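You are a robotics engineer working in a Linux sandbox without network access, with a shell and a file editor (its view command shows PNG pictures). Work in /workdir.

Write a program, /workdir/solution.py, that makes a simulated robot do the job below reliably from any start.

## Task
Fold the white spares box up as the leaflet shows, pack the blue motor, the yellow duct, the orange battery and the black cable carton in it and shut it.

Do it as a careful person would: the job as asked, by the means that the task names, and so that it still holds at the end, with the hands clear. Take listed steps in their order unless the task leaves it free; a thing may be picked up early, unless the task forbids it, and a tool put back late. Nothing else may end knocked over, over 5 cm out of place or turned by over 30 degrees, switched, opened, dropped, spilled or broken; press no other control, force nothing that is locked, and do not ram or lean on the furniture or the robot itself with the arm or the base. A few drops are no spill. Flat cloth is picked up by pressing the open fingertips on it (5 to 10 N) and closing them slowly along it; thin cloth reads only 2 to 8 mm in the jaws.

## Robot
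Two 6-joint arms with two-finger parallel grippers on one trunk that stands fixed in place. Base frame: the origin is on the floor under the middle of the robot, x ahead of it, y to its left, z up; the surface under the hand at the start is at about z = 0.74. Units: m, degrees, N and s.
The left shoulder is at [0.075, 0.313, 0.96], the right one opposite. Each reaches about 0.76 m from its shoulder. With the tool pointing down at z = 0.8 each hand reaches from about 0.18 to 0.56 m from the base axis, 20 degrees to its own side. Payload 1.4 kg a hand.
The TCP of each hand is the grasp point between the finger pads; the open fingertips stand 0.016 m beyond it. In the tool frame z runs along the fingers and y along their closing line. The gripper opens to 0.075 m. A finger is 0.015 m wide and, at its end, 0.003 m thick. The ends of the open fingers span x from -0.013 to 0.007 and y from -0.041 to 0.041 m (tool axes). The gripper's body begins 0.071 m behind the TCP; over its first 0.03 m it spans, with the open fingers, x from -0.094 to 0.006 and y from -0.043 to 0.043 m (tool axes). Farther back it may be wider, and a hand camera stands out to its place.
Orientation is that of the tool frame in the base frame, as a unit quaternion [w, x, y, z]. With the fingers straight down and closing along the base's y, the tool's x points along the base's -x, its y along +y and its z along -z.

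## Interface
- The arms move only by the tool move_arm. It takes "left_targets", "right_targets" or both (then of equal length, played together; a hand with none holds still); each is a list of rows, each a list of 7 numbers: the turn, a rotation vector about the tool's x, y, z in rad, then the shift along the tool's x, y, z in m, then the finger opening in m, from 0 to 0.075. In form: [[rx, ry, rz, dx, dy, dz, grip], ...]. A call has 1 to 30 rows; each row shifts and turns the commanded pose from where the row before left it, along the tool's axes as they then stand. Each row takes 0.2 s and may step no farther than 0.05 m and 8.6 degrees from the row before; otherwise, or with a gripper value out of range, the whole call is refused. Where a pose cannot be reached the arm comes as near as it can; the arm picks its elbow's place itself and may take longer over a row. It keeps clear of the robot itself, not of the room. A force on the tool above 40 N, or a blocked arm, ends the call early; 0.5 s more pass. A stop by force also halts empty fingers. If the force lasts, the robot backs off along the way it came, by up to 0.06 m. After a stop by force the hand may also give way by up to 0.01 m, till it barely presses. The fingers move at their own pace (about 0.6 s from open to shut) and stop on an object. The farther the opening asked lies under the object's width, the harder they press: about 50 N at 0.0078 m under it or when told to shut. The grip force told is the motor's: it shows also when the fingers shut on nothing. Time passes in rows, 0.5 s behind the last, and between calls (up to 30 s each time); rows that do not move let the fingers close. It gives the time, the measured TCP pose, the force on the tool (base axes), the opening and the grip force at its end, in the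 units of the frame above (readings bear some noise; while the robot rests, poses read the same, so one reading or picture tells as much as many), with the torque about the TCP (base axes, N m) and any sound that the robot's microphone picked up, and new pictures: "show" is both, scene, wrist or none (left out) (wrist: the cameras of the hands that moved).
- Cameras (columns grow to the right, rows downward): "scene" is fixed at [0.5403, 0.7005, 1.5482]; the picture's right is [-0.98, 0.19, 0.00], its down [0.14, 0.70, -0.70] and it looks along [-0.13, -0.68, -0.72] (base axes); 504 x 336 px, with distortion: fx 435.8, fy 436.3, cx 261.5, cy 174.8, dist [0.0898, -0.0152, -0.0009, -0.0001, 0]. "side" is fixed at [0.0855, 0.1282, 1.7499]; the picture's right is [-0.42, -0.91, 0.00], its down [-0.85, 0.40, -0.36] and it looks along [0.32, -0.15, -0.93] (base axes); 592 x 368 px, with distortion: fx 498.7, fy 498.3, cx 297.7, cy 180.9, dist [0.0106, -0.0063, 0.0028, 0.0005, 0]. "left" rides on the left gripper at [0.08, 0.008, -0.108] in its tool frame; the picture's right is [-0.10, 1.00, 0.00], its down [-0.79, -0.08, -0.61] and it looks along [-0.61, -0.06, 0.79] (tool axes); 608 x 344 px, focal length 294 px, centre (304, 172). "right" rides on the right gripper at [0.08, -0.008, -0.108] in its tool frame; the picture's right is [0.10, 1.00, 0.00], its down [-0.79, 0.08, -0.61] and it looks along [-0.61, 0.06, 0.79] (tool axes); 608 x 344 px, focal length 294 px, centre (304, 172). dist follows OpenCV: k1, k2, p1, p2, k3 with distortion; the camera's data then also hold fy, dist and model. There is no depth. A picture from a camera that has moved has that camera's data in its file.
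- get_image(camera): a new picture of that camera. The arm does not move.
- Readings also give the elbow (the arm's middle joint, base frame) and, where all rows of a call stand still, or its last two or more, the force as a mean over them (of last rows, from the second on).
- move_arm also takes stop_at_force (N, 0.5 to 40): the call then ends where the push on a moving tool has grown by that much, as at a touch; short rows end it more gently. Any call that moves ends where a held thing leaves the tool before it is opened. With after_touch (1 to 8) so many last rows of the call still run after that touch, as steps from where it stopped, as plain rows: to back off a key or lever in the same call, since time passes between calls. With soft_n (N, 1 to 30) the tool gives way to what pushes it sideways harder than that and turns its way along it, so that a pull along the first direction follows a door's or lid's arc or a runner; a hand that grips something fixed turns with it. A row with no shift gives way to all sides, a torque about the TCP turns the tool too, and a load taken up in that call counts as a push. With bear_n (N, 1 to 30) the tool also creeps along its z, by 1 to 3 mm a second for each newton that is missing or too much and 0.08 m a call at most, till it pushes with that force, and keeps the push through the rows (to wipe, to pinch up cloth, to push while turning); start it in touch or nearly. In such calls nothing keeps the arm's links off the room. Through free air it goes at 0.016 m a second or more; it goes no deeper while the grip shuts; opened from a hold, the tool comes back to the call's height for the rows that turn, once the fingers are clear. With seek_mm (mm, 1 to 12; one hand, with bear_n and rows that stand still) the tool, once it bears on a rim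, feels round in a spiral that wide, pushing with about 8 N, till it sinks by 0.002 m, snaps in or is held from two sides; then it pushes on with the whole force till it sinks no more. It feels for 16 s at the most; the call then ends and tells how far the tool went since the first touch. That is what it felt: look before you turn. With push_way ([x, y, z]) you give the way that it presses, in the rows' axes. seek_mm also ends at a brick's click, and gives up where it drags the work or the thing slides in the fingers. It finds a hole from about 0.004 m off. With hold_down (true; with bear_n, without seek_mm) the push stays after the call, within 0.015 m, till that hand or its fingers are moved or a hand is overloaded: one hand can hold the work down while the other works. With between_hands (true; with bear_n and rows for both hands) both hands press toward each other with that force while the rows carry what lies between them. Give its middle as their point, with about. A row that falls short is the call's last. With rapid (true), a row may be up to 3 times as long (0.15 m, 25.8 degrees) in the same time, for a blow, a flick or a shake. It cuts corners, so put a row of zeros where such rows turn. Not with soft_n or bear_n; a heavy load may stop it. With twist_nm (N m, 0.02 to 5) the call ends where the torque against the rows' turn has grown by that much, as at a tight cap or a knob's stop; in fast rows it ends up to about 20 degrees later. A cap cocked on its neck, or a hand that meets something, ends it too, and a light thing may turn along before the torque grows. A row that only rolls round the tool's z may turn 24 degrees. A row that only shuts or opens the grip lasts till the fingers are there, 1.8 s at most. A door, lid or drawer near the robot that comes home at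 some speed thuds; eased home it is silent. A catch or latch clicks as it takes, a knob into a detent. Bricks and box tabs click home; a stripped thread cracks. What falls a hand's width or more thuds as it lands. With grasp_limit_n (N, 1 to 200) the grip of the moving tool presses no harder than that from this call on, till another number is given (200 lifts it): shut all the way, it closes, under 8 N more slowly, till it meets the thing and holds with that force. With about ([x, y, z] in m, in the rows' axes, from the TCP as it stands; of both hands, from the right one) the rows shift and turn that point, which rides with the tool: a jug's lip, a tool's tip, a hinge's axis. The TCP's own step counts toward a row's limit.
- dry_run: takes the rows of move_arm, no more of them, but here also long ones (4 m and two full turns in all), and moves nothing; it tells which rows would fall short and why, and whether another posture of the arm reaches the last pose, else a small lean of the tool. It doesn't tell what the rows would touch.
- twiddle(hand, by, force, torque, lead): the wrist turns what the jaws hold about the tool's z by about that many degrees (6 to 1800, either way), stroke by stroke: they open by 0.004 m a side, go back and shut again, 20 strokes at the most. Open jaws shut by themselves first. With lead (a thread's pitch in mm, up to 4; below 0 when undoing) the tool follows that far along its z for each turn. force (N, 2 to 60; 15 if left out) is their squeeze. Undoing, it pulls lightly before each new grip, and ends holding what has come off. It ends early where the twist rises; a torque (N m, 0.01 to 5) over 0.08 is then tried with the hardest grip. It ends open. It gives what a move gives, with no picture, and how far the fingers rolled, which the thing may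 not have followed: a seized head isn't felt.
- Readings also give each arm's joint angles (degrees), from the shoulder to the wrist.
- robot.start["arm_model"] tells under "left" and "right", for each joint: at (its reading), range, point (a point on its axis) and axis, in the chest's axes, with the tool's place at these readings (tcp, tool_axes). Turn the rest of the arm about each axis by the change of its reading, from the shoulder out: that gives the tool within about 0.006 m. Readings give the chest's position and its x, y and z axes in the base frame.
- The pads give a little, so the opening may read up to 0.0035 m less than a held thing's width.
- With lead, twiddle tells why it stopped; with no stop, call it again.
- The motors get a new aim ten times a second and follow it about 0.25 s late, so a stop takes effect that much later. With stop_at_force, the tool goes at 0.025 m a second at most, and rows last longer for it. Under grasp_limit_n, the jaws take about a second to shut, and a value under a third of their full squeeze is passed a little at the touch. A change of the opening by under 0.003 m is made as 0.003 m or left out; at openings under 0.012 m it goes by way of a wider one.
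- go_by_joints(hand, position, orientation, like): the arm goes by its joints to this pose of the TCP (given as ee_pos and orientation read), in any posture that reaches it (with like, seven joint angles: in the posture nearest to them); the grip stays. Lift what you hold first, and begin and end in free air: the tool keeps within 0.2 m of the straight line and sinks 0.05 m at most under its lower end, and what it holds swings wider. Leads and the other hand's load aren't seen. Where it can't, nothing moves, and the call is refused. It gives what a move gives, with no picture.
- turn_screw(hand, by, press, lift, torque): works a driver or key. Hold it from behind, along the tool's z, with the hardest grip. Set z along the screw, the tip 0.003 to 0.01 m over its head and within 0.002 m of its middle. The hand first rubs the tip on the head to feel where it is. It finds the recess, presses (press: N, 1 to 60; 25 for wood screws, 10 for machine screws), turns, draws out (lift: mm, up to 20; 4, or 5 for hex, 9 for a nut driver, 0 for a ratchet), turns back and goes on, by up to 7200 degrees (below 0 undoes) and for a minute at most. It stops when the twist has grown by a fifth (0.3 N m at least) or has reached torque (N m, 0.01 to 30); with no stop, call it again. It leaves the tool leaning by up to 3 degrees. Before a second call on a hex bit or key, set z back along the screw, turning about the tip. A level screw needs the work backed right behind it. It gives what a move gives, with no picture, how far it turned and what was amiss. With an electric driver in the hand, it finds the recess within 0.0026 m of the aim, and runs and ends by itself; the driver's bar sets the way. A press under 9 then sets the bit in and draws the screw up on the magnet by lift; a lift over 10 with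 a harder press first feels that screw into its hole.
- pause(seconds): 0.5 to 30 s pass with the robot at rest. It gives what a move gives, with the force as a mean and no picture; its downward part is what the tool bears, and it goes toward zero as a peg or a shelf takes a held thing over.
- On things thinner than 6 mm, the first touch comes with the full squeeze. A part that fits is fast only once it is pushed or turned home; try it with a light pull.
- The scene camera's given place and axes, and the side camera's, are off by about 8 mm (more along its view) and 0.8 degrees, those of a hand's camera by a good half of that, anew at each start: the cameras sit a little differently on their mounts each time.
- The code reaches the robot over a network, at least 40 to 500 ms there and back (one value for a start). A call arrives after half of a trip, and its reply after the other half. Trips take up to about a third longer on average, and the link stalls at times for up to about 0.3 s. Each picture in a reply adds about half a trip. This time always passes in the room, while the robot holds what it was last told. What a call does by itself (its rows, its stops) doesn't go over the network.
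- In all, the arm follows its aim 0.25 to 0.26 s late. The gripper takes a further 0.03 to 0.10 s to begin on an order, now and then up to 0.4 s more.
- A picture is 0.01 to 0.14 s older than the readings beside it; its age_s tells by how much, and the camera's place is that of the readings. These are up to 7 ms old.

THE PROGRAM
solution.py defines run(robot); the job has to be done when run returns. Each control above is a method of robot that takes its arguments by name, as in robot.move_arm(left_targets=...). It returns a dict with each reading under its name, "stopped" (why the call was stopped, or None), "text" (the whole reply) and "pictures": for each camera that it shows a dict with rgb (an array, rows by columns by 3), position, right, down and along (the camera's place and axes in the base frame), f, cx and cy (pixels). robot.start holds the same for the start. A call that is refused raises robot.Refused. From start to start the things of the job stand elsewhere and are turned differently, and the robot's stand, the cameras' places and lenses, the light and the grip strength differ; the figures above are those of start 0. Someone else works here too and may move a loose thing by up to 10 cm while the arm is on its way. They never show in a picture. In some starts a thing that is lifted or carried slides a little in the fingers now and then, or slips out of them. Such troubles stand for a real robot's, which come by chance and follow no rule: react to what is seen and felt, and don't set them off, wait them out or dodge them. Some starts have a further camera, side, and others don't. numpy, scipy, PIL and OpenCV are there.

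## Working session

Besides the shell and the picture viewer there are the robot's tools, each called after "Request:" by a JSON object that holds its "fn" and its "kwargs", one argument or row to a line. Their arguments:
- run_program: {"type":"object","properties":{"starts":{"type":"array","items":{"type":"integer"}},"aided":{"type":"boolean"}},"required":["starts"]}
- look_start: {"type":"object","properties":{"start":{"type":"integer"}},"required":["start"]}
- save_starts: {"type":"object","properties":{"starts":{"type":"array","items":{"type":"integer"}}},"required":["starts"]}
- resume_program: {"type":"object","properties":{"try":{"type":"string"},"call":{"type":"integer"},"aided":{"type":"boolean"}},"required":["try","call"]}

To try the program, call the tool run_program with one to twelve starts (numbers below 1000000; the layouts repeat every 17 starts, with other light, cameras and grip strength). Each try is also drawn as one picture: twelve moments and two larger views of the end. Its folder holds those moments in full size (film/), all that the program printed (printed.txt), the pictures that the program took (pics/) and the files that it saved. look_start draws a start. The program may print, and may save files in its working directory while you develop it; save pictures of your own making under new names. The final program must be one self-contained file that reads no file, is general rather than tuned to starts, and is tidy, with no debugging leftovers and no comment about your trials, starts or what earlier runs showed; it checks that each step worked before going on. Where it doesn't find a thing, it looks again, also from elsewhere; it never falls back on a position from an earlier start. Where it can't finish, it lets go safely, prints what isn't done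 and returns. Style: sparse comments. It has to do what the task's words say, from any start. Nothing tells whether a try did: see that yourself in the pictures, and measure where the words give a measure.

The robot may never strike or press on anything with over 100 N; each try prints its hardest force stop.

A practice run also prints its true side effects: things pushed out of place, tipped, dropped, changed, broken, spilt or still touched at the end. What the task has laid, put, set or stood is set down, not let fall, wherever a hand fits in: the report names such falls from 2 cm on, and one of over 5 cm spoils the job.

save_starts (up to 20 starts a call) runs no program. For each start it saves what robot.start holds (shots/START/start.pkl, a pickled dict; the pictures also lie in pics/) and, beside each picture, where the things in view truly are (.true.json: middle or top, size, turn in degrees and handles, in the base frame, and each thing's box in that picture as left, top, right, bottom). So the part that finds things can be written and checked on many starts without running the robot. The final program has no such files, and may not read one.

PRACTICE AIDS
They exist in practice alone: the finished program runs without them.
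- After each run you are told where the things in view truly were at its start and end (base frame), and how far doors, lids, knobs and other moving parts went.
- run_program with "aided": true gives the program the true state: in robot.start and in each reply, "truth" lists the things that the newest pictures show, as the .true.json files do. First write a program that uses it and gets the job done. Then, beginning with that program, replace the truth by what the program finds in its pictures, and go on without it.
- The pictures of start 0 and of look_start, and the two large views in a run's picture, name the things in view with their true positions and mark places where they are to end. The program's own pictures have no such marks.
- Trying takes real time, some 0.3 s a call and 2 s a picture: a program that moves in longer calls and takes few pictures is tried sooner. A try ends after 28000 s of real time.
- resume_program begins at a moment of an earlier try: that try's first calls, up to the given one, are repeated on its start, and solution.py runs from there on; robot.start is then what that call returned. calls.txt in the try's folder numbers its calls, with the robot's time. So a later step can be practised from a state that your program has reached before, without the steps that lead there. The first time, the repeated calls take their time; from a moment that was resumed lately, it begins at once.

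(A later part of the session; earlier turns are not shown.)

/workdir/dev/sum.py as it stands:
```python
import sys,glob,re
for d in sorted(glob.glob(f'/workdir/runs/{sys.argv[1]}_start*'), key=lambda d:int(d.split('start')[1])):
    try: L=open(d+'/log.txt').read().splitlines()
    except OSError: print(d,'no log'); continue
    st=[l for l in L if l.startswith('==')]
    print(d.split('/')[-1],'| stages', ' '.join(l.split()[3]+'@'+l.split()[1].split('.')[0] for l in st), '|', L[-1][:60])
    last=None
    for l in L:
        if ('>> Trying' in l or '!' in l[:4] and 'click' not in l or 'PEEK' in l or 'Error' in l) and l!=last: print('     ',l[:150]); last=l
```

Request:
{"fn": "run_program", "kwargs": {
  "starts": [69,70,71,73,74,75,76,77,78,79,83,84],
  "aided": true
}}

```text
start 69: the program ran to its end; ended at 1074 s after 801 calls; force stops 0; side effects: none; picture: runs/080_start69/film.png
truly, at the start (base frame, m): white spares box middle [0.416, 0.074, 0.741], turned 70.0 degrees; blue motor middle [0.542, 0.318, 0.754], turned 79.0 degrees; white spares box inside top [0.415, 0.075, 0.743], turned 70.0 degrees; yellow duct middle [0.383, 0.293, 0.753], turned -23.0 degrees; orange battery middle [0.495, -0.211, 0.75], turned 147.0 degrees; black cable carton middle [0.394, -0.202, 0.749], turned -25.0 degrees; white spares box right back ear middle [0.385, 0.216, 0.741], turned to 0.0 degrees (shut 90.0, open 0.0); white spares box right lid wing middle [0.309, 0.234, 0.741], turned to 0.0 degrees (shut 90.0, open 0.0); white spares box left side middle [0.373, -0.041, 0.741], turned to 0.0 degrees (shut 90.0, open 0.0); white spares box left back ear middle [0.3, -0.013, 0.741], turned to 0.0 degrees (shut 90.0, open 0.0); white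 spares box back wall middle [0.342, 0.102, 0.741], turned to -0.0 degrees (shut 90.0, open 0.0); white spares box lid middle [0.272, 0.128, 0.741], turned to -0.0 degrees (shut 90.0, open 0.0); white spares box right side middle [0.459, 0.188, 0.741], turned to 0.0 degrees (shut 90.0, open 0.0); white spares box left front ear middle [0.45, -0.069, 0.741], turned to 0.0 degrees (shut 90.0, open 0.0); white spares box lid flap middle [0.206, 0.152, 0.741], turned to -0.0 degrees (shut 90.0, open 0.0); white spares box left lid wing middle [0.23, 0.024, 0.741], turned to 0.0 degrees (shut 90.0, open 0.0)
truly, at the end (base frame, m): white spares box inside top [0.351, -0.031, 0.743], turned 4.0 degrees; spinner nut middle [0.415, 0.455, 0.749], turned -90.0 degrees; guard ring nut middle [0.41, 0.535, 0.746], turned -90.0 degrees; desk fan motor middle [0.41, 0.62, 0.778], turned -90.0 degrees; front guard middle [0.565, 0.495, 0.767], turned -90.0 degrees; propeller middle [0.577, 0.665, 0.752], turned -75.0 degrees; white spares box wall top middle [0.355, -0.089, 0.783], turned to 83.9 degrees (shut 90.0, open 0.0)
truly, parts that move: white spares box right back ear turns from 90 (shut) to 0 (open) degrees: 0 at the start, -74.4 to 158.3 on the way, 89.3 at the end; white spares box right lid wing turns from 90 (shut) to 0 (open) degrees: 0 at the start, -0.2 to 157 on the way, 89.6 at the end; white spares box left side turns from 90 (shut) to 0 (open) degrees: 0 at the start, -0.1 to 159.6 on the way, 89.8 at the end; white spares box left back ear turns from 90 (shut) to 0 (open) degrees: 0 at the start, -74.7 to 157.8 on the way, 89.3 at the end; white spares box back wall turns from 90 (shut) to 0 (open) degrees: -0 at the start, -0.3 to 90.7 on the way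, 86.9 at the end; white spares box lid turns from 90 (shut) to 0 (open) degrees: -0 at the start, -0.3 to 95 on the way, 93.4 at the end; white spares box right side turns from 90 (shut) to 0 (open) degrees: 0 at the start, -0.1 to 159.5 on the way, 89.8 at the end; white spares box left front ear turns from 90 (shut) to 0 (open) degrees: 0 at the start, -74.8 to 165.8 on the way, 89.5 at the end
The box is folded, packed and shut.

start 70: the program ran to its end; ended at 1113 s after 791 calls; force stops 0; side effects: none; picture: runs/080_start70/film.png
truly, at the start (base frame, m): white spares box middle [0.521, 0.013, 0.741], turned 91.0 degrees; blue motor middle [0.681, 0.214, 0.754], turned 172.0 degrees; white spares box inside top [0.519, 0.013, 0.743], turned 91.0 degrees; yellow duct middle [0.485, 0.271, 0.753], turned 12.0 degrees; orange battery middle [0.494, -0.32, 0.75], turned -27.0 degrees; black cable carton middle [0.416, -0.216, 0.749], turned 39.0 degrees; white spares box right lid wing middle [0.362, 0.122, 0.741], turned to 0.0 degrees (shut 90.0, open 0.0); white spares box right back ear middle [0.439, 0.134, 0.741], turned to 0.0 degrees (shut 90.0, open 0.0); white spares box lid middle [0.366, 0.01, 0.741], turned to -0.0 degrees (shut 90.0, open 0.0); white spares box right side middle [0.518, 0.135, 0.741], turned to 0.0 degrees (shut 90.0, open 0.0); white spares box lid flap middle [0.296, 0.009, 0.741], turned to -0.0 degrees (shut 90.0, open 0.0); white spares box back wall middle [0.441, 0.012, 0.741], turned to -0.0 degrees (shut 90.0, open 0.0); spinner nut middle [0.465, 0.355, 0.749], turned -90.0 degrees; white spares box right front ear middle [0.6, 0.136, 0.741], turned to -0.0 degrees (shut 90.0, open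 0.0); white spares box left lid wing middle [0.366, -0.101, 0.741], turned to 0.0 degrees (shut 90.0, open 0.0); guard ring nut middle [0.46, 0.435, 0.746], turned -90.0 degrees
truly, at the end (base frame, m): white spares box middle [0.396, -0.032, 0.741], turned 14.0 degrees; white spares box inside top [0.396, -0.031, 0.743], turned 14.0 degrees; desk fan motor middle [0.46, 0.52, 0.778], turned -90.0 degrees; guard ring nut middle [0.46, 0.435, 0.746], turned -90.0 degrees; spinner nut middle [0.465, 0.355, 0.749], turned -90.0 degrees; front guard middle [0.615, 0.395, 0.767], turned -90.0 degrees
truly, parts that move: white spares box right lid wing turns from 90 (shut) to 0 (open) degrees: 0 at the start, 0 to 156.9 on the way, 89.6 at the end; white spares box right back ear turns from 90 (shut) to 0 (open) degrees: 0 at the start, -76.2 to 157.5 on the way, 89.4 at the end; white spares box lid turns from 90 (shut) to 0 (open) degrees: -0 at the start, -1 to 96.3 on the way, 95.4 at the end; white spares box right side turns from 90 (shut) to 0 (open) degrees: 0 at the start, -0.1 to 159.9 on the way, 91.8 at the end; white spares box lid flap turns from 90 (shut) to 0 (open) degrees: -0 at the start, -14.3 to 129.7 on the way, 84.1 at the end; white spares box back wall turns from 90 (shut) to 0 (open) degrees: -0 at the start, -0.4 to 90.7 on the way, 87.1 at the end; white spares box right front ear turns from 90 (shut) to 0 (open) degrees: -0 at the start, -76.3 to 163.2 on the way, 89.5 at the end; white spares box left lid wing turns from 90 (shut) to 0 (open) degrees: 0 at the start, 0 to 155.4 on the way, 89.2 at the end
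The box is folded, packed and shut.

start 71: the program ran to its end; ended at 1043 s after 872 calls; force stops 0; side effects: none; picture: runs/080_start71/film.png
truly, at the start (base frame, m): white spares box middle [0.431, 0.058, 0.741], turned -65.0 degrees; blue motor middle [0.549, 0.329, 0.754], turned -21.0 degrees; white spares box inside top [0.432, 0.059, 0.743], turned -65.0 degrees; yellow duct middle [0.364, 0.364, 0.753], turned -78.0 degrees; orange battery middle [0.472, -0.148, 0.75], turned 64.0 degrees; black cable carton middle [0.669, -0.094, 0.749], turned 158.0 degrees; white spares box left side middle [0.379, 0.169, 0.741], turned to 0.0 degrees (shut 90.0, open 0.0); white spares box left front ear middle [0.305, 0.135, 0.741], turned to -0.0 degrees (shut 90.0, open 0.0); white spares box left back ear middle [0.451, 0.202, 0.741], turned to 0.0 degrees (shut 90.0, open 0.0); white spares box front wall middle [0.358, 0.025, 0.741], turned to -0.0 degrees (shut 90.0, open 0.0); white spares box wall top middle [0.337, 0.015, 0.741], turned to -0.0 degrees (shut 90.0, open 0.0); white spares box left lid wing middle [0.525, 0.226, 0.741], turned to 0.0 degrees (shut 90.0, open 0.0); white spares box inner wall middle [0.316, 0.005, 0.741], turned to 0.0 degrees (shut 90.0, open 0.0); white spares box back wall middle [0.503, 0.092, 0.741], turned to -0.0 degrees (shut 90.0, open 0.0); white spares box lid middle [0.571, 0.124, 0.741], turned to -0.0 degrees (shut 90.0, open 0.0); white spares box right side middle [0.482, -0.052, 0.741], turned to 0.0 degrees (shut 90.0, open 0.0)
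truly, at the end (base frame, m): white spares box inside top [0.376, -0.034, 0.743], turned 5.0 degrees; spinner nut middle [0.415, 0.505, 0.749], turned -90.0 degrees; guard ring nut middle [0.41, 0.585, 0.746], turned -90.0 degrees; desk fan motor middle [0.41, 0.67, 0.778], turned -90.0 degrees; front guard middle [0.565, 0.545, 0.767], turned -90.0 degrees; white spares box wall top middle [0.381, -0.092, 0.783], turned to 87.8 degrees (shut 90.0, open 0.0)
truly, parts that move: white spares box left side turns from 90 (shut) to 0 (open) degrees: 0 at the start, -0.1 to 160.2 on the way, 91.8 at the end; white spares box left front ear turns from 90 (shut) to 0 (open) degrees: -0 at the start, -77.3 to 158.3 on the way, 89.5 at the end; white spares box left back ear turns from 90 (shut) to 0 (open) degrees: 0 at the start, -77.2 to 166.8 on the way, 89.4 at the end; white spares box front wall turns from 90 (shut) to 0 (open) degrees: -0 at the start, -2.6 to 90.8 on the way, 89.3 at the end; white spares box wall top turns from 90 (shut) to 0 (open) degrees: -0 at the start, -0.2 to 99 on the way, 87.8 at the end; white spares box left lid wing turns from 90 (shut) to 0 (open) degrees: 0 at the start, 0 to 157.1 on the way, 89.9 at the end; white spares box inner wall turns from 90 (shut) to 0 (open) degrees: 0 at the start, 0 to 108.3 on the way, 91.2 at the end; white spares box back wall turns from 90 (shut) to 0 (open) degrees: -0 at the start, -0.2 to 90.8 on the way, 87.1 at the end
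Trying to make room: the arm fell short.
The box is folded, packed and shut.

start 73: the program ran to its end; ended at 1356 s after 989 calls; force stops 0; side effects: none; picture: runs/080_start73/film.png
truly, at the start (base frame, m): white spares box middle [0.265, 0.056, 0.741], turned -72.0 degrees; blue motor middle [0.48, 0.324, 0.754], turned 113.0 degrees; white spares box inside top [0.267, 0.057, 0.743], turned -72.0 degrees; yellow duct middle [0.368, 0.293, 0.753], turned 35.0 degrees; orange battery middle [0.21, -0.169, 0.75], turned -56.0 degrees; black cable carton middle [0.458, -0.162, 0.749], turned 160.0 degrees; white spares box right side middle [0.303, -0.06, 0.741], turned to 0.0 degrees (shut 90.0, open 0.0); white spares box right back ear middle [0.378, -0.035, 0.741], turned to 0.0 degrees (shut 90.0, open 0.0); white spares box right front ear middle [0.225, -0.085, 0.741], turned to -0.0 degrees (shut 90.0, open 0.0); white spares box right lid wing middle [0.449, -0.002, 0.741], turned to 0.0 degrees (shut 90.0, open 0.0); white spares box left back ear middle [0.303, 0.197, 0.741], turned to 0.0 degrees (shut 90.0, open 0.0); white spares box back wall middle [0.341, 0.081, 0.741], turned to -0.0 degrees (shut 90.0, open 0.0); white spares box left lid wing middle [0.38, 0.211, 0.741], turned to 0.0 degrees (shut 90.0, open 0.0); white spares box front wall middle [0.189, 0.032, 0.741], turned to -0.0 degrees (shut 90.0, open 0.0); white spares box left side middle [0.227, 0.173, 0.741], turned to 0.0 degrees (shut 90.0, open 0.0); white spares box wall top middle [0.166, 0.024, 0.741], turned to -0.0 degrees (shut 90.0, open 0.0)
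truly, at the end (base frame, m): white spares box inside top [0.378, -0.032, 0.743], turned 5.0 degrees; desk fan motor middle [0.26, 0.62, 0.778], turned -90.0 degrees; front guard middle [0.415, 0.495, 0.767], turned -90.0 degrees; propeller middle [0.427, 0.665, 0.752], turned -75.0 degrees; desk fan base middle [0.345, 0.835, 0.769], turned -90.0 degrees
truly, parts that move: white spares box right side turns from 90 (shut) to 0 (open) degrees: 0 at the start, -0.1 to 159.8 on the way, 91.7 at the end; white spares box right back ear turns from 90 (shut) to 0 (open) degrees: 0 at the start, -75.6 to 166 on the way, 89.4 at the end; white spares box right front ear turns from 90 (shut) to 0 (open) degrees: -0 at the start, -75.6 to 156.1 on the way, 89.5 at the end; white spares box right lid wing turns from 90 (shut) to 0 (open) degrees: 0 at the start, 0 to 156.7 on the way, 89.6 at the end; white spares box left back ear turns from 90 (shut) to 0 (open) degrees: 0 at the start, -75.3 to 165.2 on the way, 89.4 at the end; white spares box back wall turns from 90 (shut) to 0 (open) degrees: -0 at the start, -0.2 to 90.8 on the way, 87 at the end; white spares box left lid wing turns from 90 (shut) to 0 (open) degrees: 0 at the start, 0 to 157.9 on the way, 90.5 at the end; white spares box front wall turns from 90 (shut) to 0 (open) degrees: -0 at the start, -0 to 90.7 on the way, 89.3 at the end
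The box is folded, packed and shut.

start 74: the program ran to its end; ended at 1150 s after 803 calls; force stops 1, the hardest at 40 N; side effects: none; picture: runs/080_start74/film.png
truly, at the start (base frame, m): white spares box middle [0.371, -0.07, 0.741], turned -108.0 degrees; blue motor middle [0.477, 0.234, 0.754], turned -65.0 degrees; white spares box inside top [0.373, -0.071, 0.743], turned -108.0 degrees; yellow duct middle [0.441, 0.118, 0.753], turned -11.0 degrees; orange battery middle [0.321, -0.312, 0.75], turned -59.0 degrees; black cable carton middle [0.488, -0.353, 0.749], turned -95.0 degrees; desk fan motor middle [0.36, 0.52, 0.778], turned -90.0 degrees; guard ring nut middle [0.36, 0.435, 0.746], turned -90.0 degrees; white spares box right side middle [0.333, -0.186, 0.741], turned to 0.0 degrees (shut 90.0, open 0.0); white spares box right back ear middle [0.408, -0.211, 0.741], turned to 0.0 degrees (shut 90.0, open 0.0); white spares box right front ear middle [0.256, -0.16, 0.741], turned to -0.0 degrees (shut 90.0, open 0.0); spinner nut middle [0.365, 0.355, 0.749], turned -90.0 degrees; white spares box back wall middle [0.447, -0.095, 0.741], turned to -0.0 degrees (shut 90.0, open 0.0); front guard middle [0.515, 0.395, 0.767], turned -90.0 degrees; white spares box right lid wing middle [0.485, -0.226, 0.741], turned to 0.0 degrees (shut 90.0, open 0.0); white spares box front wall middle [0.296, -0.045, 0.741], turned to -0.0 degrees (shut 90.0, open 0.0)
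truly, at the end (base frame, m): white spares box inside top [0.369, -0.029, 0.743], turned 14.0 degrees; desk fan motor middle [0.36, 0.52, 0.778], turned -90.0 degrees; guard ring nut middle [0.36, 0.435, 0.746], turned -90.0 degrees; spinner nut middle [0.365, 0.355, 0.749], turned -90.0 degrees; front guard middle [0.515, 0.395, 0.767], turned -90.0 degrees; propeller middle [0.527, 0.565, 0.752], turned -75.0 degrees; desk fan base middle [0.445, 0.735, 0.769], turned -90.0 degrees
truly, parts that move: white spares box right side turns from 90 (shut) to 0 (open) degrees: 0 at the start, -0.1 to 159.2 on the way, 89.9 at the end; white spares box right back ear turns from 90 (shut) to 0 (open) degrees: 0 at the start, -73.4 to 165.3 on the way, 89.3 at the end; white spares box right front ear turns from 90 (shut) to 0 (open) degrees: -0 at the start, -73.4 to 157.9 on the way, 89.5 at the end; white spares box back wall turns from 90 (shut) to 0 (open) degrees: -0 at the start, -0.3 to 90.8 on the way, 87.2 at the end; white spares box right lid wing turns from 90 (shut) to 0 (open) degrees: 0 at the start, 0 to 157.4 on the way, 89.9 at the end; white spares box front wall turns from 90 (shut) to 0 (open) degrees: -0 at the start, -0.1 to 90.8 on the way, 89.3 at the end; white spares box left side turns from 90 (shut) to 0 (open) degrees: 0 at the start, -0.1 to 160.2 on the way, 91.7 at the end; white spares box left front ear turns from 90 (shut) to 0 (open) degrees: -0 at the start, -77.1 to 157.8 on the way, 89.5 at the end
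The box is folded, packed and shut.

start 75: the program ran to its end; ended at 1157 s after 850 calls; force stops 1, the hardest at 40 N; side effects: none; picture: runs/080_start75/film.png
truly, at the start (base frame, m): white spares box middle [0.41, 0.022, 0.741], turned 159.0 degrees; blue motor middle [0.324, 0.259, 0.754], turned -72.0 degrees; white spares box inside top [0.41, 0.021, 0.743], turned 159.0 degrees; yellow duct middle [0.596, 0.156, 0.753], turned -93.0 degrees; orange battery middle [0.651, -0.354, 0.75], turned 143.0 degrees; black cable carton middle [0.437, -0.332, 0.749], turned -13.0 degrees; white spares box lid flap middle [0.33, -0.187, 0.741], turned to 0.0 degrees (shut 90.0, open 0.0); white spares box lid middle [0.355, -0.122, 0.741], turned to -0.0 degrees (shut 90.0, open 0.0); white spares box right lid wing middle [0.25, -0.084, 0.741], turned to 0.0 degrees (shut 90.0, open 0.0); white spares box right side middle [0.296, 0.066, 0.741], turned to 0.0 degrees (shut 90.0, open 0.0); white spares box right front ear middle [0.326, 0.142, 0.741], turned to -0.0 degrees (shut 90.0, open 0.0); white spares box right back ear middle [0.268, -0.008, 0.741], turned to 0.0 degrees (shut 90.0, open 0.0); white spares box back wall middle [0.382, -0.052, 0.741], turned to -0.0 degrees (shut 90.0, open 0.0); white spares box left lid wing middle [0.459, -0.164, 0.741], turned to 0.0 degrees (shut 90.0, open 0.0); white spares box front wall middle [0.439, 0.097, 0.741], turned to -0.0 degrees (shut 90.0, open 0.0); white spares box wall top middle [0.447, 0.119, 0.741], turned to -0.0 degrees (shut 90.0, open 0.0)
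truly, at the end (base frame, m): white spares box inside top [0.379, -0.03, 0.743], turned 14.0 degrees; desk fan motor middle [0.36, 0.52, 0.778], turned -90.0 degrees; guard ring nut middle [0.36, 0.435, 0.746], turned -90.0 degrees; spinner nut middle [0.365, 0.355, 0.749], turned -90.0 degrees; front guard middle [0.515, 0.395, 0.767], turned -90.0 degrees; propeller middle [0.527, 0.565, 0.752], turned -75.0 degrees; desk fan base middle [0.445, 0.735, 0.769], turned -90.0 degrees
truly, parts that move: white spares box lid flap turns from 90 (shut) to 0 (open) degrees: 0 at the start, -9.5 to 135.6 on the way, 84.5 at the end; white spares box lid turns from 90 (shut) to 0 (open) degrees: -0 at the start, -0.5 to 96.3 on the way, 94.9 at the end; white spares box right lid wing turns from 90 (shut) to 0 (open) degrees: 0 at the start, 0 to 157.3 on the way, 89.7 at the end; white spares box right side turns from 90 (shut) to 0 (open) degrees: 0 at the start, -0.1 to 159.6 on the way, 91.7 at the end; white spares box right front ear turns from 90 (shut) to 0 (open) degrees: -0 at the start, -75.2 to 169.2 on the way, 89.5 at the end; white spares box right back ear turns from 90 (shut) to 0 (open) degrees: 0 at the start, -75.1 to 158.1 on the way, 89.4 at the end; white spares box back wall turns from 90 (shut) to 0 (open) degrees: -0 at the start, -0.8 to 90.7 on the way, 87 at the end; white spares box left lid wing turns from 90 (shut) to 0 (open) degrees: 0 at the start, 0 to 157.5 on the way, 90 at the end
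Trying to pack the yellow duct: the fingers missed the yellow duct.
The box is folded, packed and shut.

start 76: the program ran to its end; ended at 1101 s after 834 calls; force stops 2, the hardest at 40 N; side effects: none; picture: runs/080_start76/film.png
truly, at the start (base frame, m): white spares box middle [0.296, 0.027, 0.741], turned -80.0 degrees; blue motor middle [0.314, 0.23, 0.754], turned 98.0 degrees; white spares box inside top [0.298, 0.027, 0.743], turned -80.0 degrees; yellow duct middle [0.318, 0.329, 0.753], turned 74.0 degrees; orange battery middle [0.524, -0.238, 0.75], turned 112.0 degrees; black cable carton middle [0.323, -0.209, 0.749], turned 122.0 degrees; white spares box left side middle [0.275, 0.147, 0.741], turned to 0.0 degrees (shut 90.0, open 0.0); white spares box left back ear middle [0.353, 0.16, 0.741], turned to 0.0 degrees (shut 90.0, open 0.0); white spares box left front ear middle [0.195, 0.132, 0.741], turned to -0.0 degrees (shut 90.0, open 0.0); white spares box left lid wing middle [0.431, 0.164, 0.741], turned to 0.0 degrees (shut 90.0, open 0.0); white spares box back wall middle [0.375, 0.041, 0.741], turned to -0.0 degrees (shut 90.0, open 0.0); white spares box front wall middle [0.218, 0.013, 0.741], turned to -0.0 degrees (shut 90.0, open 0.0); white spares box wall top middle [0.194, 0.008, 0.741], turned to -0.0 degrees (shut 90.0, open 0.0); white spares box lid middle [0.448, 0.054, 0.741], turned to -0.0 degrees (shut 90.0, open 0.0); white spares box inner wall middle [0.171, 0.004, 0.741], turned to -0.0 degrees (shut 90.0, open 0.0); white spares box lid flap middle [0.517, 0.066, 0.741], turned to 0.0 degrees (shut 90.0, open 0.0)
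truly, at the end (base frame, m): white spares box inside top [0.377, -0.03, 0.743], turned 14.0 degrees; spinner nut middle [0.315, 0.455, 0.749], turned -90.0 degrees; guard ring nut middle [0.31, 0.535, 0.746], turned -90.0 degrees; front guard middle [0.465, 0.495, 0.767], turned -90.0 degrees; propeller middle [0.477, 0.665, 0.752], turned -75.0 degrees; desk fan base middle [0.395, 0.835, 0.769], turned -90.0 degrees
truly, parts that move: white spares box left side turns from 90 (shut) to 0 (open) degrees: 0 at the start, -0.1 to 160.5 on the way, 91.8 at the end; white spares box left back ear turns from 90 (shut) to 0 (open) degrees: 0 at the start, -78.2 to 168.8 on the way, 89.5 at the end; white spares box left front ear turns from 90 (shut) to 0 (open) degrees: -0 at the start, -78.3 to 152.4 on the way, 89.5 at the end; white spares box left lid wing turns from 90 (shut) to 0 (open) degrees: 0 at the start, 0 to 156.3 on the way, 90 at the end; white spares box back wall turns from 90 (shut) to 0 (open) degrees: -0 at the start, -0.3 to 90.8 on the way, 87 at the end; white spares box front wall turns from 90 (shut) to 0 (open) degrees: -0 at the start, -0 to 90.8 on the way, 89.3 at the end; white spares box wall top turns from 90 (shut) to 0 (open) degrees: -0 at the start, -0.1 to 99 on the way, 86.8 at the end; white spares box lid turns from 90 (shut) to 0 (open) degrees: -0 at the start, -0.1 to 94.8 on the way, 94.8 at the end
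Trying to make room: the fingers missed the blue motor.
The box is folded, packed and shut.

start 77: the program ran to its end; ended at 1199 s after 760 calls; force stops 0; side effects: none; picture: runs/080_start77/film.png
truly, at the start (base frame, m): white spares box middle [0.372, -0.009, 0.741], turned -178.0 degrees; blue motor middle [0.363, 0.293, 0.754], turned 112.0 degrees; white spares box inside top [0.372, -0.011, 0.743], turned -178.0 degrees; yellow duct middle [0.234, 0.279, 0.753], turned -159.0 degrees; orange battery middle [0.263, -0.267, 0.75], turned -101.0 degrees; black cable carton middle [0.477, -0.306, 0.749], turned -77.0 degrees; white spares box inner wall middle [0.368, 0.118, 0.741], turned to 0.0 degrees (shut 90.0, open 0.0); white spares box wall top middle [0.369, 0.095, 0.741], turned to -0.0 degrees (shut 90.0, open 0.0); white spares box front wall middle [0.37, 0.071, 0.741], turned to -0.0 degrees (shut 90.0, open 0.0); white spares box right front ear middle [0.248, 0.068, 0.741], turned to -0.0 degrees (shut 90.0, open 0.0); white spares box right side middle [0.25, -0.013, 0.741], turned to 0.0 degrees (shut 90.0, open 0.0); white spares box right lid wing middle [0.266, -0.169, 0.741], turned to 0.0 degrees (shut 90.0, open 0.0); white spares box right back ear middle [0.253, -0.092, 0.741], turned to 0.0 degrees (shut 90.0, open 0.0); white spares box lid middle [0.377, -0.163, 0.741], turned to -0.0 degrees (shut 90.0, open 0.0); white spares box back wall middle [0.375, -0.089, 0.741], turned to -0.0 degrees (shut 90.0, open 0.0); white spares box left front ear middle [0.491, 0.077, 0.741], turned to -0.0 degrees (shut 90.0, open 0.0)
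truly, at the end (base frame, m): white spares box inside top [0.375, -0.031, 0.743], turned 14.0 degrees; guard ring nut middle [0.31, 0.485, 0.746], turned -90.0 degrees; desk fan motor middle [0.31, 0.57, 0.778], turned -90.0 degrees; spinner nut middle [0.315, 0.405, 0.749], turned -90.0 degrees; front guard middle [0.465, 0.445, 0.767], turned -90.0 degrees; propeller middle [0.477, 0.615, 0.752], turned -75.0 degrees; desk fan base middle [0.395, 0.785, 0.769], turned -90.0 degrees
truly, parts that move: white spares box inner wall turns from 90 (shut) to 0 (open) degrees: 0 at the start, 0 to 109.8 on the way, 94.9 at the end; white spares box wall top turns from 90 (shut) to 0 (open) degrees: -0 at the start, -0.1 to 98.2 on the way, 84.1 at the end; white spares box front wall turns from 90 (shut) to 0 (open) degrees: -0 at the start, -0.1 to 91.1 on the way, 89.3 at the end; white spares box right front ear turns from 90 (shut) to 0 (open) degrees: -0 at the start, -72.6 to 168.2 on the way, 89.5 at the end; white spares box right side turns from 90 (shut) to 0 (open) degrees: 0 at the start, -0.1 to 159 on the way, 90 at the end; white spares box right lid wing turns from 90 (shut) to 0 (open) degrees: 0 at the start, 0 to 157.5 on the way, 90.5 at the end; white spares box right back ear turns from 90 (shut) to 0 (open) degrees: 0 at the start, -72.6 to 157.5 on the way, 89.3 at the end; white spares box lid turns from 90 (shut) to 0 (open) degrees: -0 at the start, -0.1 to 95.8 on the way, 93.7 at the end
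The box is folded, packed and shut.

start 78: the program ran to its end; ended at 1301 s after 880 calls; force stops 2, the hardest at 40 N; side effects: none; picture: runs/080_start78/film.png
truly, at the start (base frame, m): white spares box middle [0.258, -0.127, 0.741], turned -90.0 degrees; blue motor middle [0.496, 0.023, 0.754], turned -42.0 degrees; white spares box inside top [0.259, -0.127, 0.743], turned -90.0 degrees; yellow duct middle [0.46, 0.225, 0.753], turned 76.0 degrees; orange battery middle [0.43, -0.344, 0.75], turned -67.0 degrees; black cable carton middle [0.338, -0.335, 0.749], turned 120.0 degrees; spinner nut middle [0.265, 0.355, 0.749], turned -90.0 degrees; front guard middle [0.415, 0.395, 0.767], turned -90.0 degrees; guard ring nut middle [0.26, 0.435, 0.746], turned -90.0 degrees; white spares box right back ear middle [0.336, -0.249, 0.741], turned to 0.0 degrees (shut 90.0, open 0.0); desk fan motor middle [0.26, 0.52, 0.778], turned -90.0 degrees; white spares box right lid wing middle [0.413, -0.24, 0.741], turned to 0.0 degrees (shut 90.0, open 0.0); white spares box right side middle [0.257, -0.249, 0.741], turned to 0.0 degrees (shut 90.0, open 0.0); propeller middle [0.427, 0.565, 0.752], turned -75.0 degrees; white spares box back wall middle [0.337, -0.128, 0.741], turned to -0.0 degrees (shut 90.0, open 0.0); white spares box right front ear middle [0.175, -0.248, 0.741], turned to 0.0 degrees (shut 90.0, open 0.0)
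truly, at the end (base frame, m): white spares box inside top [0.362, -0.034, 0.743], turned 4.0 degrees; desk fan motor middle [0.26, 0.52, 0.778], turned -90.0 degrees; spinner nut middle [0.265, 0.355, 0.749], turned -90.0 degrees; front guard middle [0.415, 0.395, 0.767], turned -90.0 degrees; propeller middle [0.427, 0.565, 0.752], turned -75.0 degrees; desk fan base middle [0.345, 0.735, 0.769], turned -90.0 degrees; white spares box wall top middle [0.366, -0.092, 0.783], turned to 86.4 degrees (shut 90.0, open 0.0); ballast weight middle [0.26, 0.86, 0.751], turned -86.0 degrees
truly, parts that move: white spares box right back ear turns from 90 (shut) to 0 (open) degrees: 0 at the start, -75.8 to 168.5 on the way, 89.4 at the end; white spares box right lid wing turns from 90 (shut) to 0 (open) degrees: 0 at the start, -0.5 to 157 on the way, 89.9 at the end; white spares box right side turns from 90 (shut) to 0 (open) degrees: 0 at the start, -0.1 to 159.9 on the way, 91.7 at the end; white spares box back wall turns from 90 (shut) to 0 (open) degrees: -0 at the start, -1.1 to 90.8 on the way, 87.2 at the end; white spares box right front ear turns from 90 (shut) to 0 (open) degrees: 0 at the start, -75.9 to 158.1 on the way, 89.5 at the end; white spares box left side turns from 90 (shut) to 0 (open) degrees: 0 at the start, -0.1 to 160.4 on the way, 91.7 at the end; white spares box left back ear turns from 90 (shut) to 0 (open) degrees: 0 at the start, -77.9 to 161.1 on the way, 89.4 at the end; white spares box left front ear turns from 90 (shut) to 0 (open) degrees: 0 at the start, -77.9 to 154.7 on the way, 89.5 at the end
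Trying to raise the sides: the left side still lies flat.
Trying to pack the black cable carton: the black cable carton has moved.
Trying to pack the black cable carton: the black cable carton has moved.
The box is folded, packed and shut.

start 79: the program ran to its end; ended at 1183 s after 885 calls; force stops 1, the hardest at 40 N; side effects: none; picture: runs/080_start79/film.png
truly, at the start (base frame, m): white spares box middle [0.32, -0.127, 0.741], turned -119.0 degrees; blue motor middle [0.306, 0.129, 0.754], turned -38.0 degrees; white spares box inside top [0.321, -0.128, 0.743], turned -119.0 degrees; yellow duct middle [0.416, 0.148, 0.753], turned -115.0 degrees; orange battery middle [0.329, -0.433, 0.75], turned -28.0 degrees; black cable carton middle [0.28, -0.331, 0.749], turned 15.0 degrees; white spares box left front ear middle [0.308, 0.019, 0.741], turned to -0.0 degrees (shut 90.0, open 0.0); white spares box left side middle [0.379, -0.02, 0.741], turned to 0.0 degrees (shut 90.0, open 0.0); white spares box wall top middle [0.229, -0.077, 0.741], turned to -0.0 degrees (shut 90.0, open 0.0); white spares box front wall middle [0.25, -0.088, 0.741], turned to -0.0 degrees (shut 90.0, open 0.0); white spares box inner wall middle [0.209, -0.066, 0.741], turned to -0.0 degrees (shut 90.0, open 0.0); white spares box right side middle [0.261, -0.234, 0.741], turned to 0.0 degrees (shut 90.0, open 0.0); white spares box right back ear middle [0.33, -0.272, 0.741], turned to 0.0 degrees (shut 90.0, open 0.0); white spares box right front ear middle [0.19, -0.194, 0.741], turned to -0.0 degrees (shut 90.0, open 0.0); white spares box left back ear middle [0.448, -0.058, 0.741], turned to 0.0 degrees (shut 90.0, open 0.0); white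 spares box right lid wing middle [0.403, -0.301, 0.741], turned to 0.0 degrees (shut 90.0, open 0.0)
truly, at the end (base frame, m): white spares box inside top [0.361, -0.043, 0.743], turned 15.0 degrees; desk fan motor middle [0.31, 0.47, 0.778], turned -90.0 degrees; guard ring nut middle [0.31, 0.385, 0.746], turned -90.0 degrees; spinner nut middle [0.315, 0.305, 0.749], turned -90.0 degrees; front guard middle [0.465, 0.345, 0.767], turned -90.0 degrees; white spares box wall top middle [0.375, -0.099, 0.782], turned to 92.4 degrees (shut 90.0, open 0.0); white spares box front wall middle [0.376, -0.102, 0.762], turned to 89.3 degrees (shut 90.0, open 0.0)
truly, parts that move: white spares box left front ear turns from 90 (shut) to 0 (open) degrees: -0 at the start, -75.7 to 156.8 on the way, 89.5 at the end; white spares box left side turns from 90 (shut) to 0 (open) degrees: 0 at the start, -0.1 to 159.8 on the way, 91.3 at the end; white spares box wall top turns from 90 (shut) to 0 (open) degrees: -0 at the start, -0.4 to 98.9 on the way, 92.4 at the end; white spares box front wall turns from 90 (shut) to 0 (open) degrees: -0 at the start, -0.1 to 90.8 on the way, 89.3 at the end; white spares box inner wall turns from 90 (shut) to 0 (open) degrees: -0 at the start, -0 to 110.2 on the way, 86.6 at the end; white spares box right side turns from 90 (shut) to 0 (open) degrees: 0 at the start, -0.1 to 160.1 on the way, 91.6 at the end; white spares box right back ear turns from 90 (shut) to 0 (open) degrees: 0 at the start, -76.8 to 166.1 on the way, 89.8 at the end; white spares box right front ear turns from 90 (shut) to 0 (open) degrees: -0 at the start, -76.8 to 157.4 on the way, 89.5 at the end
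Trying to make room: the yellow duct has moved.
Trying to roll in the front wall: the arm fell short.
Trying to fold the flap: the fingers missed the flap.
The box is folded, packed and shut.

start 83: the program ran to its end; ended at 1171 s after 804 calls; force stops 1, the hardest at 40 N; side effects: none; picture: runs/080_start83/film.png
truly, at the start (base frame, m): white spares box middle [0.467, -0.028, 0.741], turned -1.0 degrees; blue motor middle [0.296, 0.02, 0.754], turned -57.0 degrees; white spares box inside top [0.467, -0.026, 0.743], turned -1.0 degrees; yellow duct middle [0.303, 0.237, 0.753], turned -42.0 degrees; orange battery middle [0.42, -0.284, 0.75], turned 102.0 degrees; black cable carton middle [0.599, -0.272, 0.749], turned 42.0 degrees; white spares box left lid wing middle [0.358, 0.131, 0.741], turned to 0.0 degrees (shut 90.0, open 0.0); white spares box left back ear middle [0.346, 0.054, 0.741], turned to 0.0 degrees (shut 90.0, open 0.0); white spares box left front ear middle [0.343, -0.107, 0.741], turned to -0.0 degrees (shut 90.0, open 0.0); white spares box left side middle [0.344, -0.025, 0.741], turned to 0.0 degrees (shut 90.0, open 0.0); white spares box lid middle [0.47, 0.127, 0.741], turned to -0.0 degrees (shut 90.0, open 0.0); white spares box back wall middle [0.468, 0.052, 0.741], turned to -0.0 degrees (shut 90.0, open 0.0); white spares box lid flap middle [0.471, 0.197, 0.741], turned to 0.0 degrees (shut 90.0, open 0.0); white spares box inner wall middle [0.464, -0.155, 0.741], turned to 0.0 degrees (shut 90.0, open 0.0); white spares box wall top middle [0.464, -0.131, 0.741], turned to -0.0 degrees (shut 90.0, open 0.0); white spares box front wall middle [0.465, -0.107, 0.741], turned to -0.0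 degrees (shut 90.0, open 0.0)
truly, at the end (base frame, m): white spares box middle [0.364, -0.024, 0.741], turned 14.0 degrees; white spares box inside top [0.364, -0.023, 0.743], turned 14.0 degrees; spinner nut middle [0.365, 0.455, 0.749], turned -90.0 degrees; guard ring nut middle [0.36, 0.535, 0.746], turned -90.0 degrees; desk fan motor middle [0.36, 0.62, 0.778], turned -90.0 degrees; front guard middle [0.515, 0.495, 0.767], turned -90.0 degrees
truly, parts that move: white spares box left lid wing turns from 90 (shut) to 0 (open) degrees: 0 at the start, 0 to 157.3 on the way, 90.1 at the end; white spares box left back ear turns from 90 (shut) to 0 (open) degrees: 0 at the start, -73.1 to 158 on the way, 89.3 at the end; white spares box left front ear turns from 90 (shut) to 0 (open) degrees: -0 at the start, -73.1 to 167.9 on the way, 89.5 at the end; white spares box left side turns from 90 (shut) to 0 (open) degrees: 0 at the start, -0.1 to 159.1 on the way, 89.9 at the end; white spares box lid turns from 90 (shut) to 0 (open) degrees: -0 at the start, -0.2 to 96.3 on the way, 95 at the end; white spares box back wall turns from 90 (shut) to 0 (open) degrees: -0 at the start, -0.3 to 90.7 on the way, 87 at the end; white spares box lid flap turns from 90 (shut) to 0 (open) degrees: 0 at the start, -12.8 to 130.5 on the way, 84.5 at the end; white spares box inner wall turns from 90 (shut) to 0 (open) degrees: 0 at the start, 0 to 109.9 on the way, 93.3 at the end
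The box is folded, packed and shut.

start 84: the program ran to its end; ended at 944 s after 775 calls; force stops 0; side effects: none; picture: runs/080_start84/film.png
truly, at the start (base frame, m): white spares box middle [0.336, 0.039, 0.741], turned -4.0 degrees; blue motor middle [0.304, 0.344, 0.754], turned 138.0 degrees; white spares box inside top [0.337, 0.04, 0.743], turned -4.0 degrees; yellow duct middle [0.62, 0.385, 0.753], turned -30.0 degrees; orange battery middle [0.288, -0.182, 0.75], turned 2.0 degrees; black cable carton middle [0.415, -0.197, 0.749], turned 71.0 degrees; white spares box inner wall middle [0.327, -0.088, 0.741], turned to 0.0 degrees (shut 90.0, open 0.0); white spares box wall top middle [0.329, -0.065, 0.741], turned to -0.0 degrees (shut 90.0, open 0.0); white spares box front wall middle [0.33, -0.041, 0.741], turned to -0.0 degrees (shut 90.0, open 0.0); white spares box back wall middle [0.343, 0.118, 0.741], turned to -0.0 degrees (shut 90.0, open 0.0); white spares box lid middle [0.348, 0.192, 0.741], turned to -0.0 degrees (shut 90.0, open 0.0); white spares box left front ear middle [0.209, -0.033, 0.741], turned to -0.0 degrees (shut 90.0, open 0.0); white spares box left lid wing middle [0.237, 0.203, 0.741], turned to 0.0 degrees (shut 90.0, open 0.0); white spares box right front ear middle [0.452, -0.052, 0.741], turned to -0.0 degrees (shut 90.0, open 0.0); white spares box left back ear middle [0.221, 0.127, 0.741], turned to 0.0 degrees (shut 90.0, open 0.0); white spares box lid flap middle [0.354, 0.262, 0.741], turned to 0.0 degrees (shut 90.0, open 0.0)
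truly, at the end (base frame, m): white spares box inside top [0.377, -0.034, 0.743], turned 14.0 degrees; spinner nut middle [0.315, 0.505, 0.749], turned -90.0 degrees; guard ring nut middle [0.31, 0.585, 0.746], turned -90.0 degrees; desk fan motor middle [0.31, 0.67, 0.778], turned -90.0 degrees; front guard middle [0.465, 0.545, 0.767], turned -90.0 degrees; propeller middle [0.477, 0.715, 0.752], turned -75.0 degrees
truly, parts that move: white spares box inner wall turns from 90 (shut) to 0 (open) degrees: 0 at the start, 0 to 109.6 on the way, 94.1 at the end; white spares box wall top turns from 90 (shut) to 0 (open) degrees: -0 at the start, -0.1 to 98.1 on the way, 84.8 at the end; white spares box front wall turns from 90 (shut) to 0 (open) degrees: -0 at the start, -0 to 90.8 on the way, 89.3 at the end; white spares box back wall turns from 90 (shut) to 0 (open) degrees: -0 at the start, -2.3 to 90.7 on the way, 87 at the end; white spares box lid turns from 90 (shut) to 0 (open) degrees: -0 at the start, -0.2 to 96.3 on the way, 94.2 at the end; white spares box left front ear turns from 90 (shut) to 0 (open) degrees: -0 at the start, -74.7 to 165 on the way, 89.5 at the end; white spares box left lid wing turns from 90 (shut) to 0 (open) degrees: 0 at the start, 0 to 158 on the way, 90.3 at the end; white spares box right front ear turns from 90 (shut) to 0 (open) degrees: -0 at the start, -76.8 to 165.9 on the way, 89.5 at the end
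The box is folded, packed and shut.
```

```bash
cd /workdir; python3 dev/sum.py 080 | cut -c1-200 | awk '!s[$0]++' | head -70
```

```text
080_start69 | stages 1@84 2@182 3@325 4@428 5@480 6@596 7@657 8@729 9@793 10@854 11@906 12@935 13@964 14@994 | >> The box is folded, packed and shut.
080_start70 | stages 1@86 2@180 3@399 4@485 5@544 6@664 7@723 8@786 9@847 10@902 11@949 12@978 13@1009 14@1036 | >> The box is folded, packed and shut.
        ! stopped 634.9 stopped in row 4 (right hand): the held thing left the tool; the commanded pose is now the measured one
080_start71 | stages 1@76 2@183 3@361 4@414 5@535 6@641 7@692 8@755 9@810 10@861 11@900 12@922 13@950 14@976 | >> The box is folded, packed and shut.
        ! 134.6 right hand out of reach, approached as far as the arm can: row 1 (row 1: the arm can't take that pose from this posture; short by 0.0 m and 
        ! 144.9 right hand out of reach, approached as far as the arm can: row 1 (row 1: the arm is stretched; short by 0.0 m and 3.0 degrees)
      >> Trying to make room: the arm fell short.
        ! stopped 612.6 stopped in row 4 (right hand): the held thing left the tool; the commanded pose is now the measured one
080_start73 | stages 1@83 2@196 3@397 4@455 5@536 6@914 7@973 8@1038 9@1100 10@1160 11@1208 12@1231 13@1261 14@1287 | >> The box is folded, packed and shut.
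        ! stopped 884.4 stopped in row 4 (right hand): the held thing left the tool; the commanded pose is now the measured one
080_start74 | stages 1@91 2@163 3@337 4@423 5@514 6@637 7@701 8@779 9@844 10@912 11@975 12@1004 13@1040 14@1070 | >> The box is folded, packed and shut.
        ! stopped 606.9 stopped in row 4 (right hand): the held thing left the tool; the commanded pose is now the measured one
        ! stopped 1122.7 stopped in row 7 (left hand): the force on the tool passed its limit at 40 N (the readings are from after the stop); the
080_start75 | stages 1@85 2@187 3@413 4@494 5@550 6@673 7@732 8@803 9@865 10@921 11@977 12@1003 13@1055 14@1086 | >> The box is folded, packed and shut.
        ! stopped 656.9 stopped in row 1 (right hand): the force on the tool passed its limit at 40 N (the readings are from after the stop); th
      >> Trying to pack the yellow duct: the fingers missed the yellow duct.
080_start76 | stages 1@82 2@158 3@356 4@464 5@545 6@663 7@719 8@786 9@846 10@901 11@948 12@977 13@1006 14@1032 | >> The box is folded, packed and shut.
      >> Trying to make room: the fingers missed the blue motor.
        ! stopped 381.3 stopped in row 19 (right hand): the force on the tool passed its limit at 40 N (the readings are from after the stop); t
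        ! stopped 627.4 stopped in row 4 (right hand): the force on the tool passed its limit at 40 N (the readings are from after the stop); th
080_start77 | stages 1@96 2@171 3@383 4@472 5@534 6@659 7@729 8@809 9@881 10@950 11@1015 12@1045 13@1078 14@1111 | >> The box is folded, packed and shut.
080_start78 | stages 1@89 2@175 3@461 4@522 5@611 6@737 7@801 8@874 9@940 10@1004 11@1118 12@1147 13@1180 14@1215 | >> The box is folded, packed and shut.
      >> Trying to raise the sides: the left side still lies flat.
        ! stopped 339.2 stopped in row 10 (left hand): the force on the tool passed its limit at 40 N (the readings are from after the stop); th
      >> Trying to pack the black cable carton: the black cable carton has moved.
        ! stopped 1272.7 stopped in row 5 (left hand): the force on the tool passed its limit at 40 N (the readings are from after the stop); the
080_start79 | stages 1@83 2@188 3@379 4@456 5@565 6@721 7@784 8@848 9@904 10@991 11@1036 12@1060 13@1089 14@1113 | >> The box is folded, packed and shut.
      >> Trying to make room: the yellow duct has moved.
        ! stopped 651.9 stopped in row 4 (right hand): the held thing left the tool; the commanded pose is now the measured one
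        ! stopped 665.6 stopped in row 3 (right hand): the force on the tool passed its limit at 40 N (the readings are from after the stop); th
        ! 671.2 right hand out of reach, approached as far as the arm can: row 1 (row 1: the arm can't take that pose from this posture; short by 0.0 m and 
      >> Trying to roll in the front wall: the arm fell short.
      >> Trying to fold the flap: the fingers missed the flap.
080_start83 | stages 1@89 2@163 3@420 4@479 5@564 6@686 7@749 8@819 9@886 10@945 11@997 12@1029 13@1063 14@1095 | >> The box is folded, packed and shut.
        ! stopped 294.3 stopped in row 10 (right hand): the force on the tool passed its limit at 40 N (the readings are from after the stop); t
080_start84 | stages 1@76 2@148 3@357 4@407 5@458 6@559 7@608 8@669 9@721 10@770 11@812 12@831 13@857 14@881 | >> The box is folded, packed and shut.
```

View /workdir/runs/080_start69/film.png

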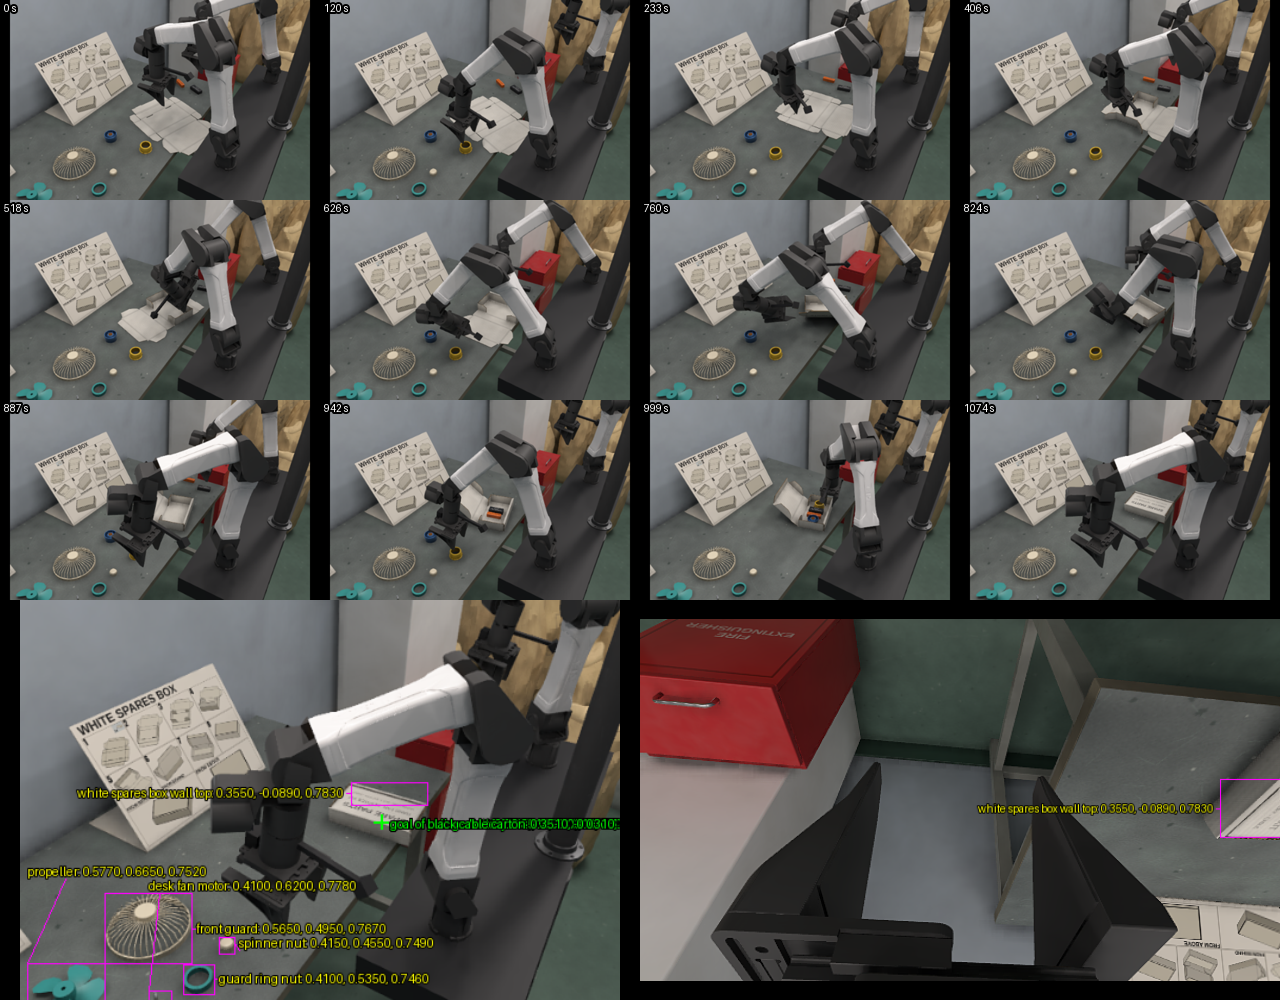

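```bash
cd /workdir; awk '/stage 5/,/stage 6/' runs/080_start73/log.txt | cut -c1-210 | head -70; echo; awk '/stage 10/,/stage 11/' runs/080_start78/log.txt | cut -c1-200 | head -30
```

```text
== 536.0 stage 5 roll in the front wall | cpu 85
  536.0 move to [399.  20. -18.] swing (right right side 1 15)
  569.2 look [391.6  23.3 -18.1] share 0.80 off [-0.8 -0.8  0.1] 
  569.2 move to [399.  20. -18.] swing (left left side 1 15)
  604.1 look [403.7  15.8 -17.4] share 0.81 off [-1.1  0.8 -0.2] 
  604.1 move to [399.  20. -18.] swing (left left side 1 15)
  636.9 look [405.8  18.3 -17.1] share 0.82 off [-0.8  0.3  0.1] 
  636.9 move to [399.  20. -18.] swing (left left side 1 15)
  668.3 look [407.4  16.1 -17.2] share 0.81 off [-1.2  0.1 -0. ] RW -2/1?
  668.3 move to [421.  -8.  -8.] swing (left left side 1 15)
  707.1 look [429.5 -11.7  -7.7] share 0.83 off [-1.   0.5  0.5] 
  707.1 move to [388. -36. -18.] swing (left left side 1 15)
  746.3 look [394.7 -40.5 -17.6] share 0.81 off [-1.1  1.4  0.6] 
  746.3 move to [388. -36. -18.] swing (left left side 1 15)
  785.1 look [397.  -39.1 -17.5] share 0.79 off [-1.3 -0.3  0.7] 
  785.1 move to [388. -36. -18.] swing (left left side 1 15)
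  817.6 look [395.7 -41.3 -17.7] share 0.81 off [-0.9  0.6  0.5] 
  817.6 roll in the front wall 0.29
  845.5 pressed [-13.4  -2.   -3.8]
  861.3 look [404.4 -46.6 -17.4] share 0.82 off [-0.1  0.7 -0.2] LB 93/93 RB 96/94? FW 18/19 WT 4/1 IW -2/0
  873.3 pressed [-6.2  4.4 -2.7]
  877.5 scoop [ 3.8 72.2  3.2]
  882.5 curl [  3.4 -14.   23.6] 33.0
  ! stopped 884.4 stopped in row 4 (right hand): the held thing left the tool; the commanded pose is now the measured one
  888.4 down [  4.6 -10.9   2.3]
  891.4 squeezed [ 4.7 -1.9  3.5] 8.3
  895.0 light [  0.1 -55.9  14. ] 8.8
  896.9 latch [ -0.8 -57.8  13. ] 8.8
  ! 898.2 heard: click, click
  898.2 latch [ -1.6 -58.8  10.9] 9.0
  907.0 pressed [-2.4 -3.1 -2.6]
  914.4 look [404.6 -47.4 -17.2] share 0.79 off [ 0.4 -0.1  0. ] LB 92/93 RB 96/94? WT 89/94 IW 90/85
== 914.4 stage 6 raise the lid | cpu 196

== 1004.0 stage 10 pack the black cable carton | cpu 121
  1004.0 move to [385.  30. -75.] swing (left front wall 1 15)
  1031.0 look [385.4  27.8 -75.1] share 0.74 off [-1.3 -0.3  0.2] LID 8/5?
  1031.0 pack the black cable carton 0.27
>> Trying to pack the black cable carton: the black cable carton has moved.
  1059.9 look [385.5  27.9 -75.1] share 0.76 off [-1.4 -0.2  0.1] 
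  1059.9 pack the black cable carton 0.27
>> Trying to pack the black cable carton: the black cable carton has moved.
  1086.9 look [385.6  28.2 -75.1] share 0.75 off [-1.6 -0.   0.2] 
  1086.9 pack the black cable carton 1
  1114.7 down [-3.9 -1.1 -1.5] 26.4
  1118.6 packed [16.6  6.2 90.4]
== 1118.6 stage 11 pack the orange battery | cpu 138
```

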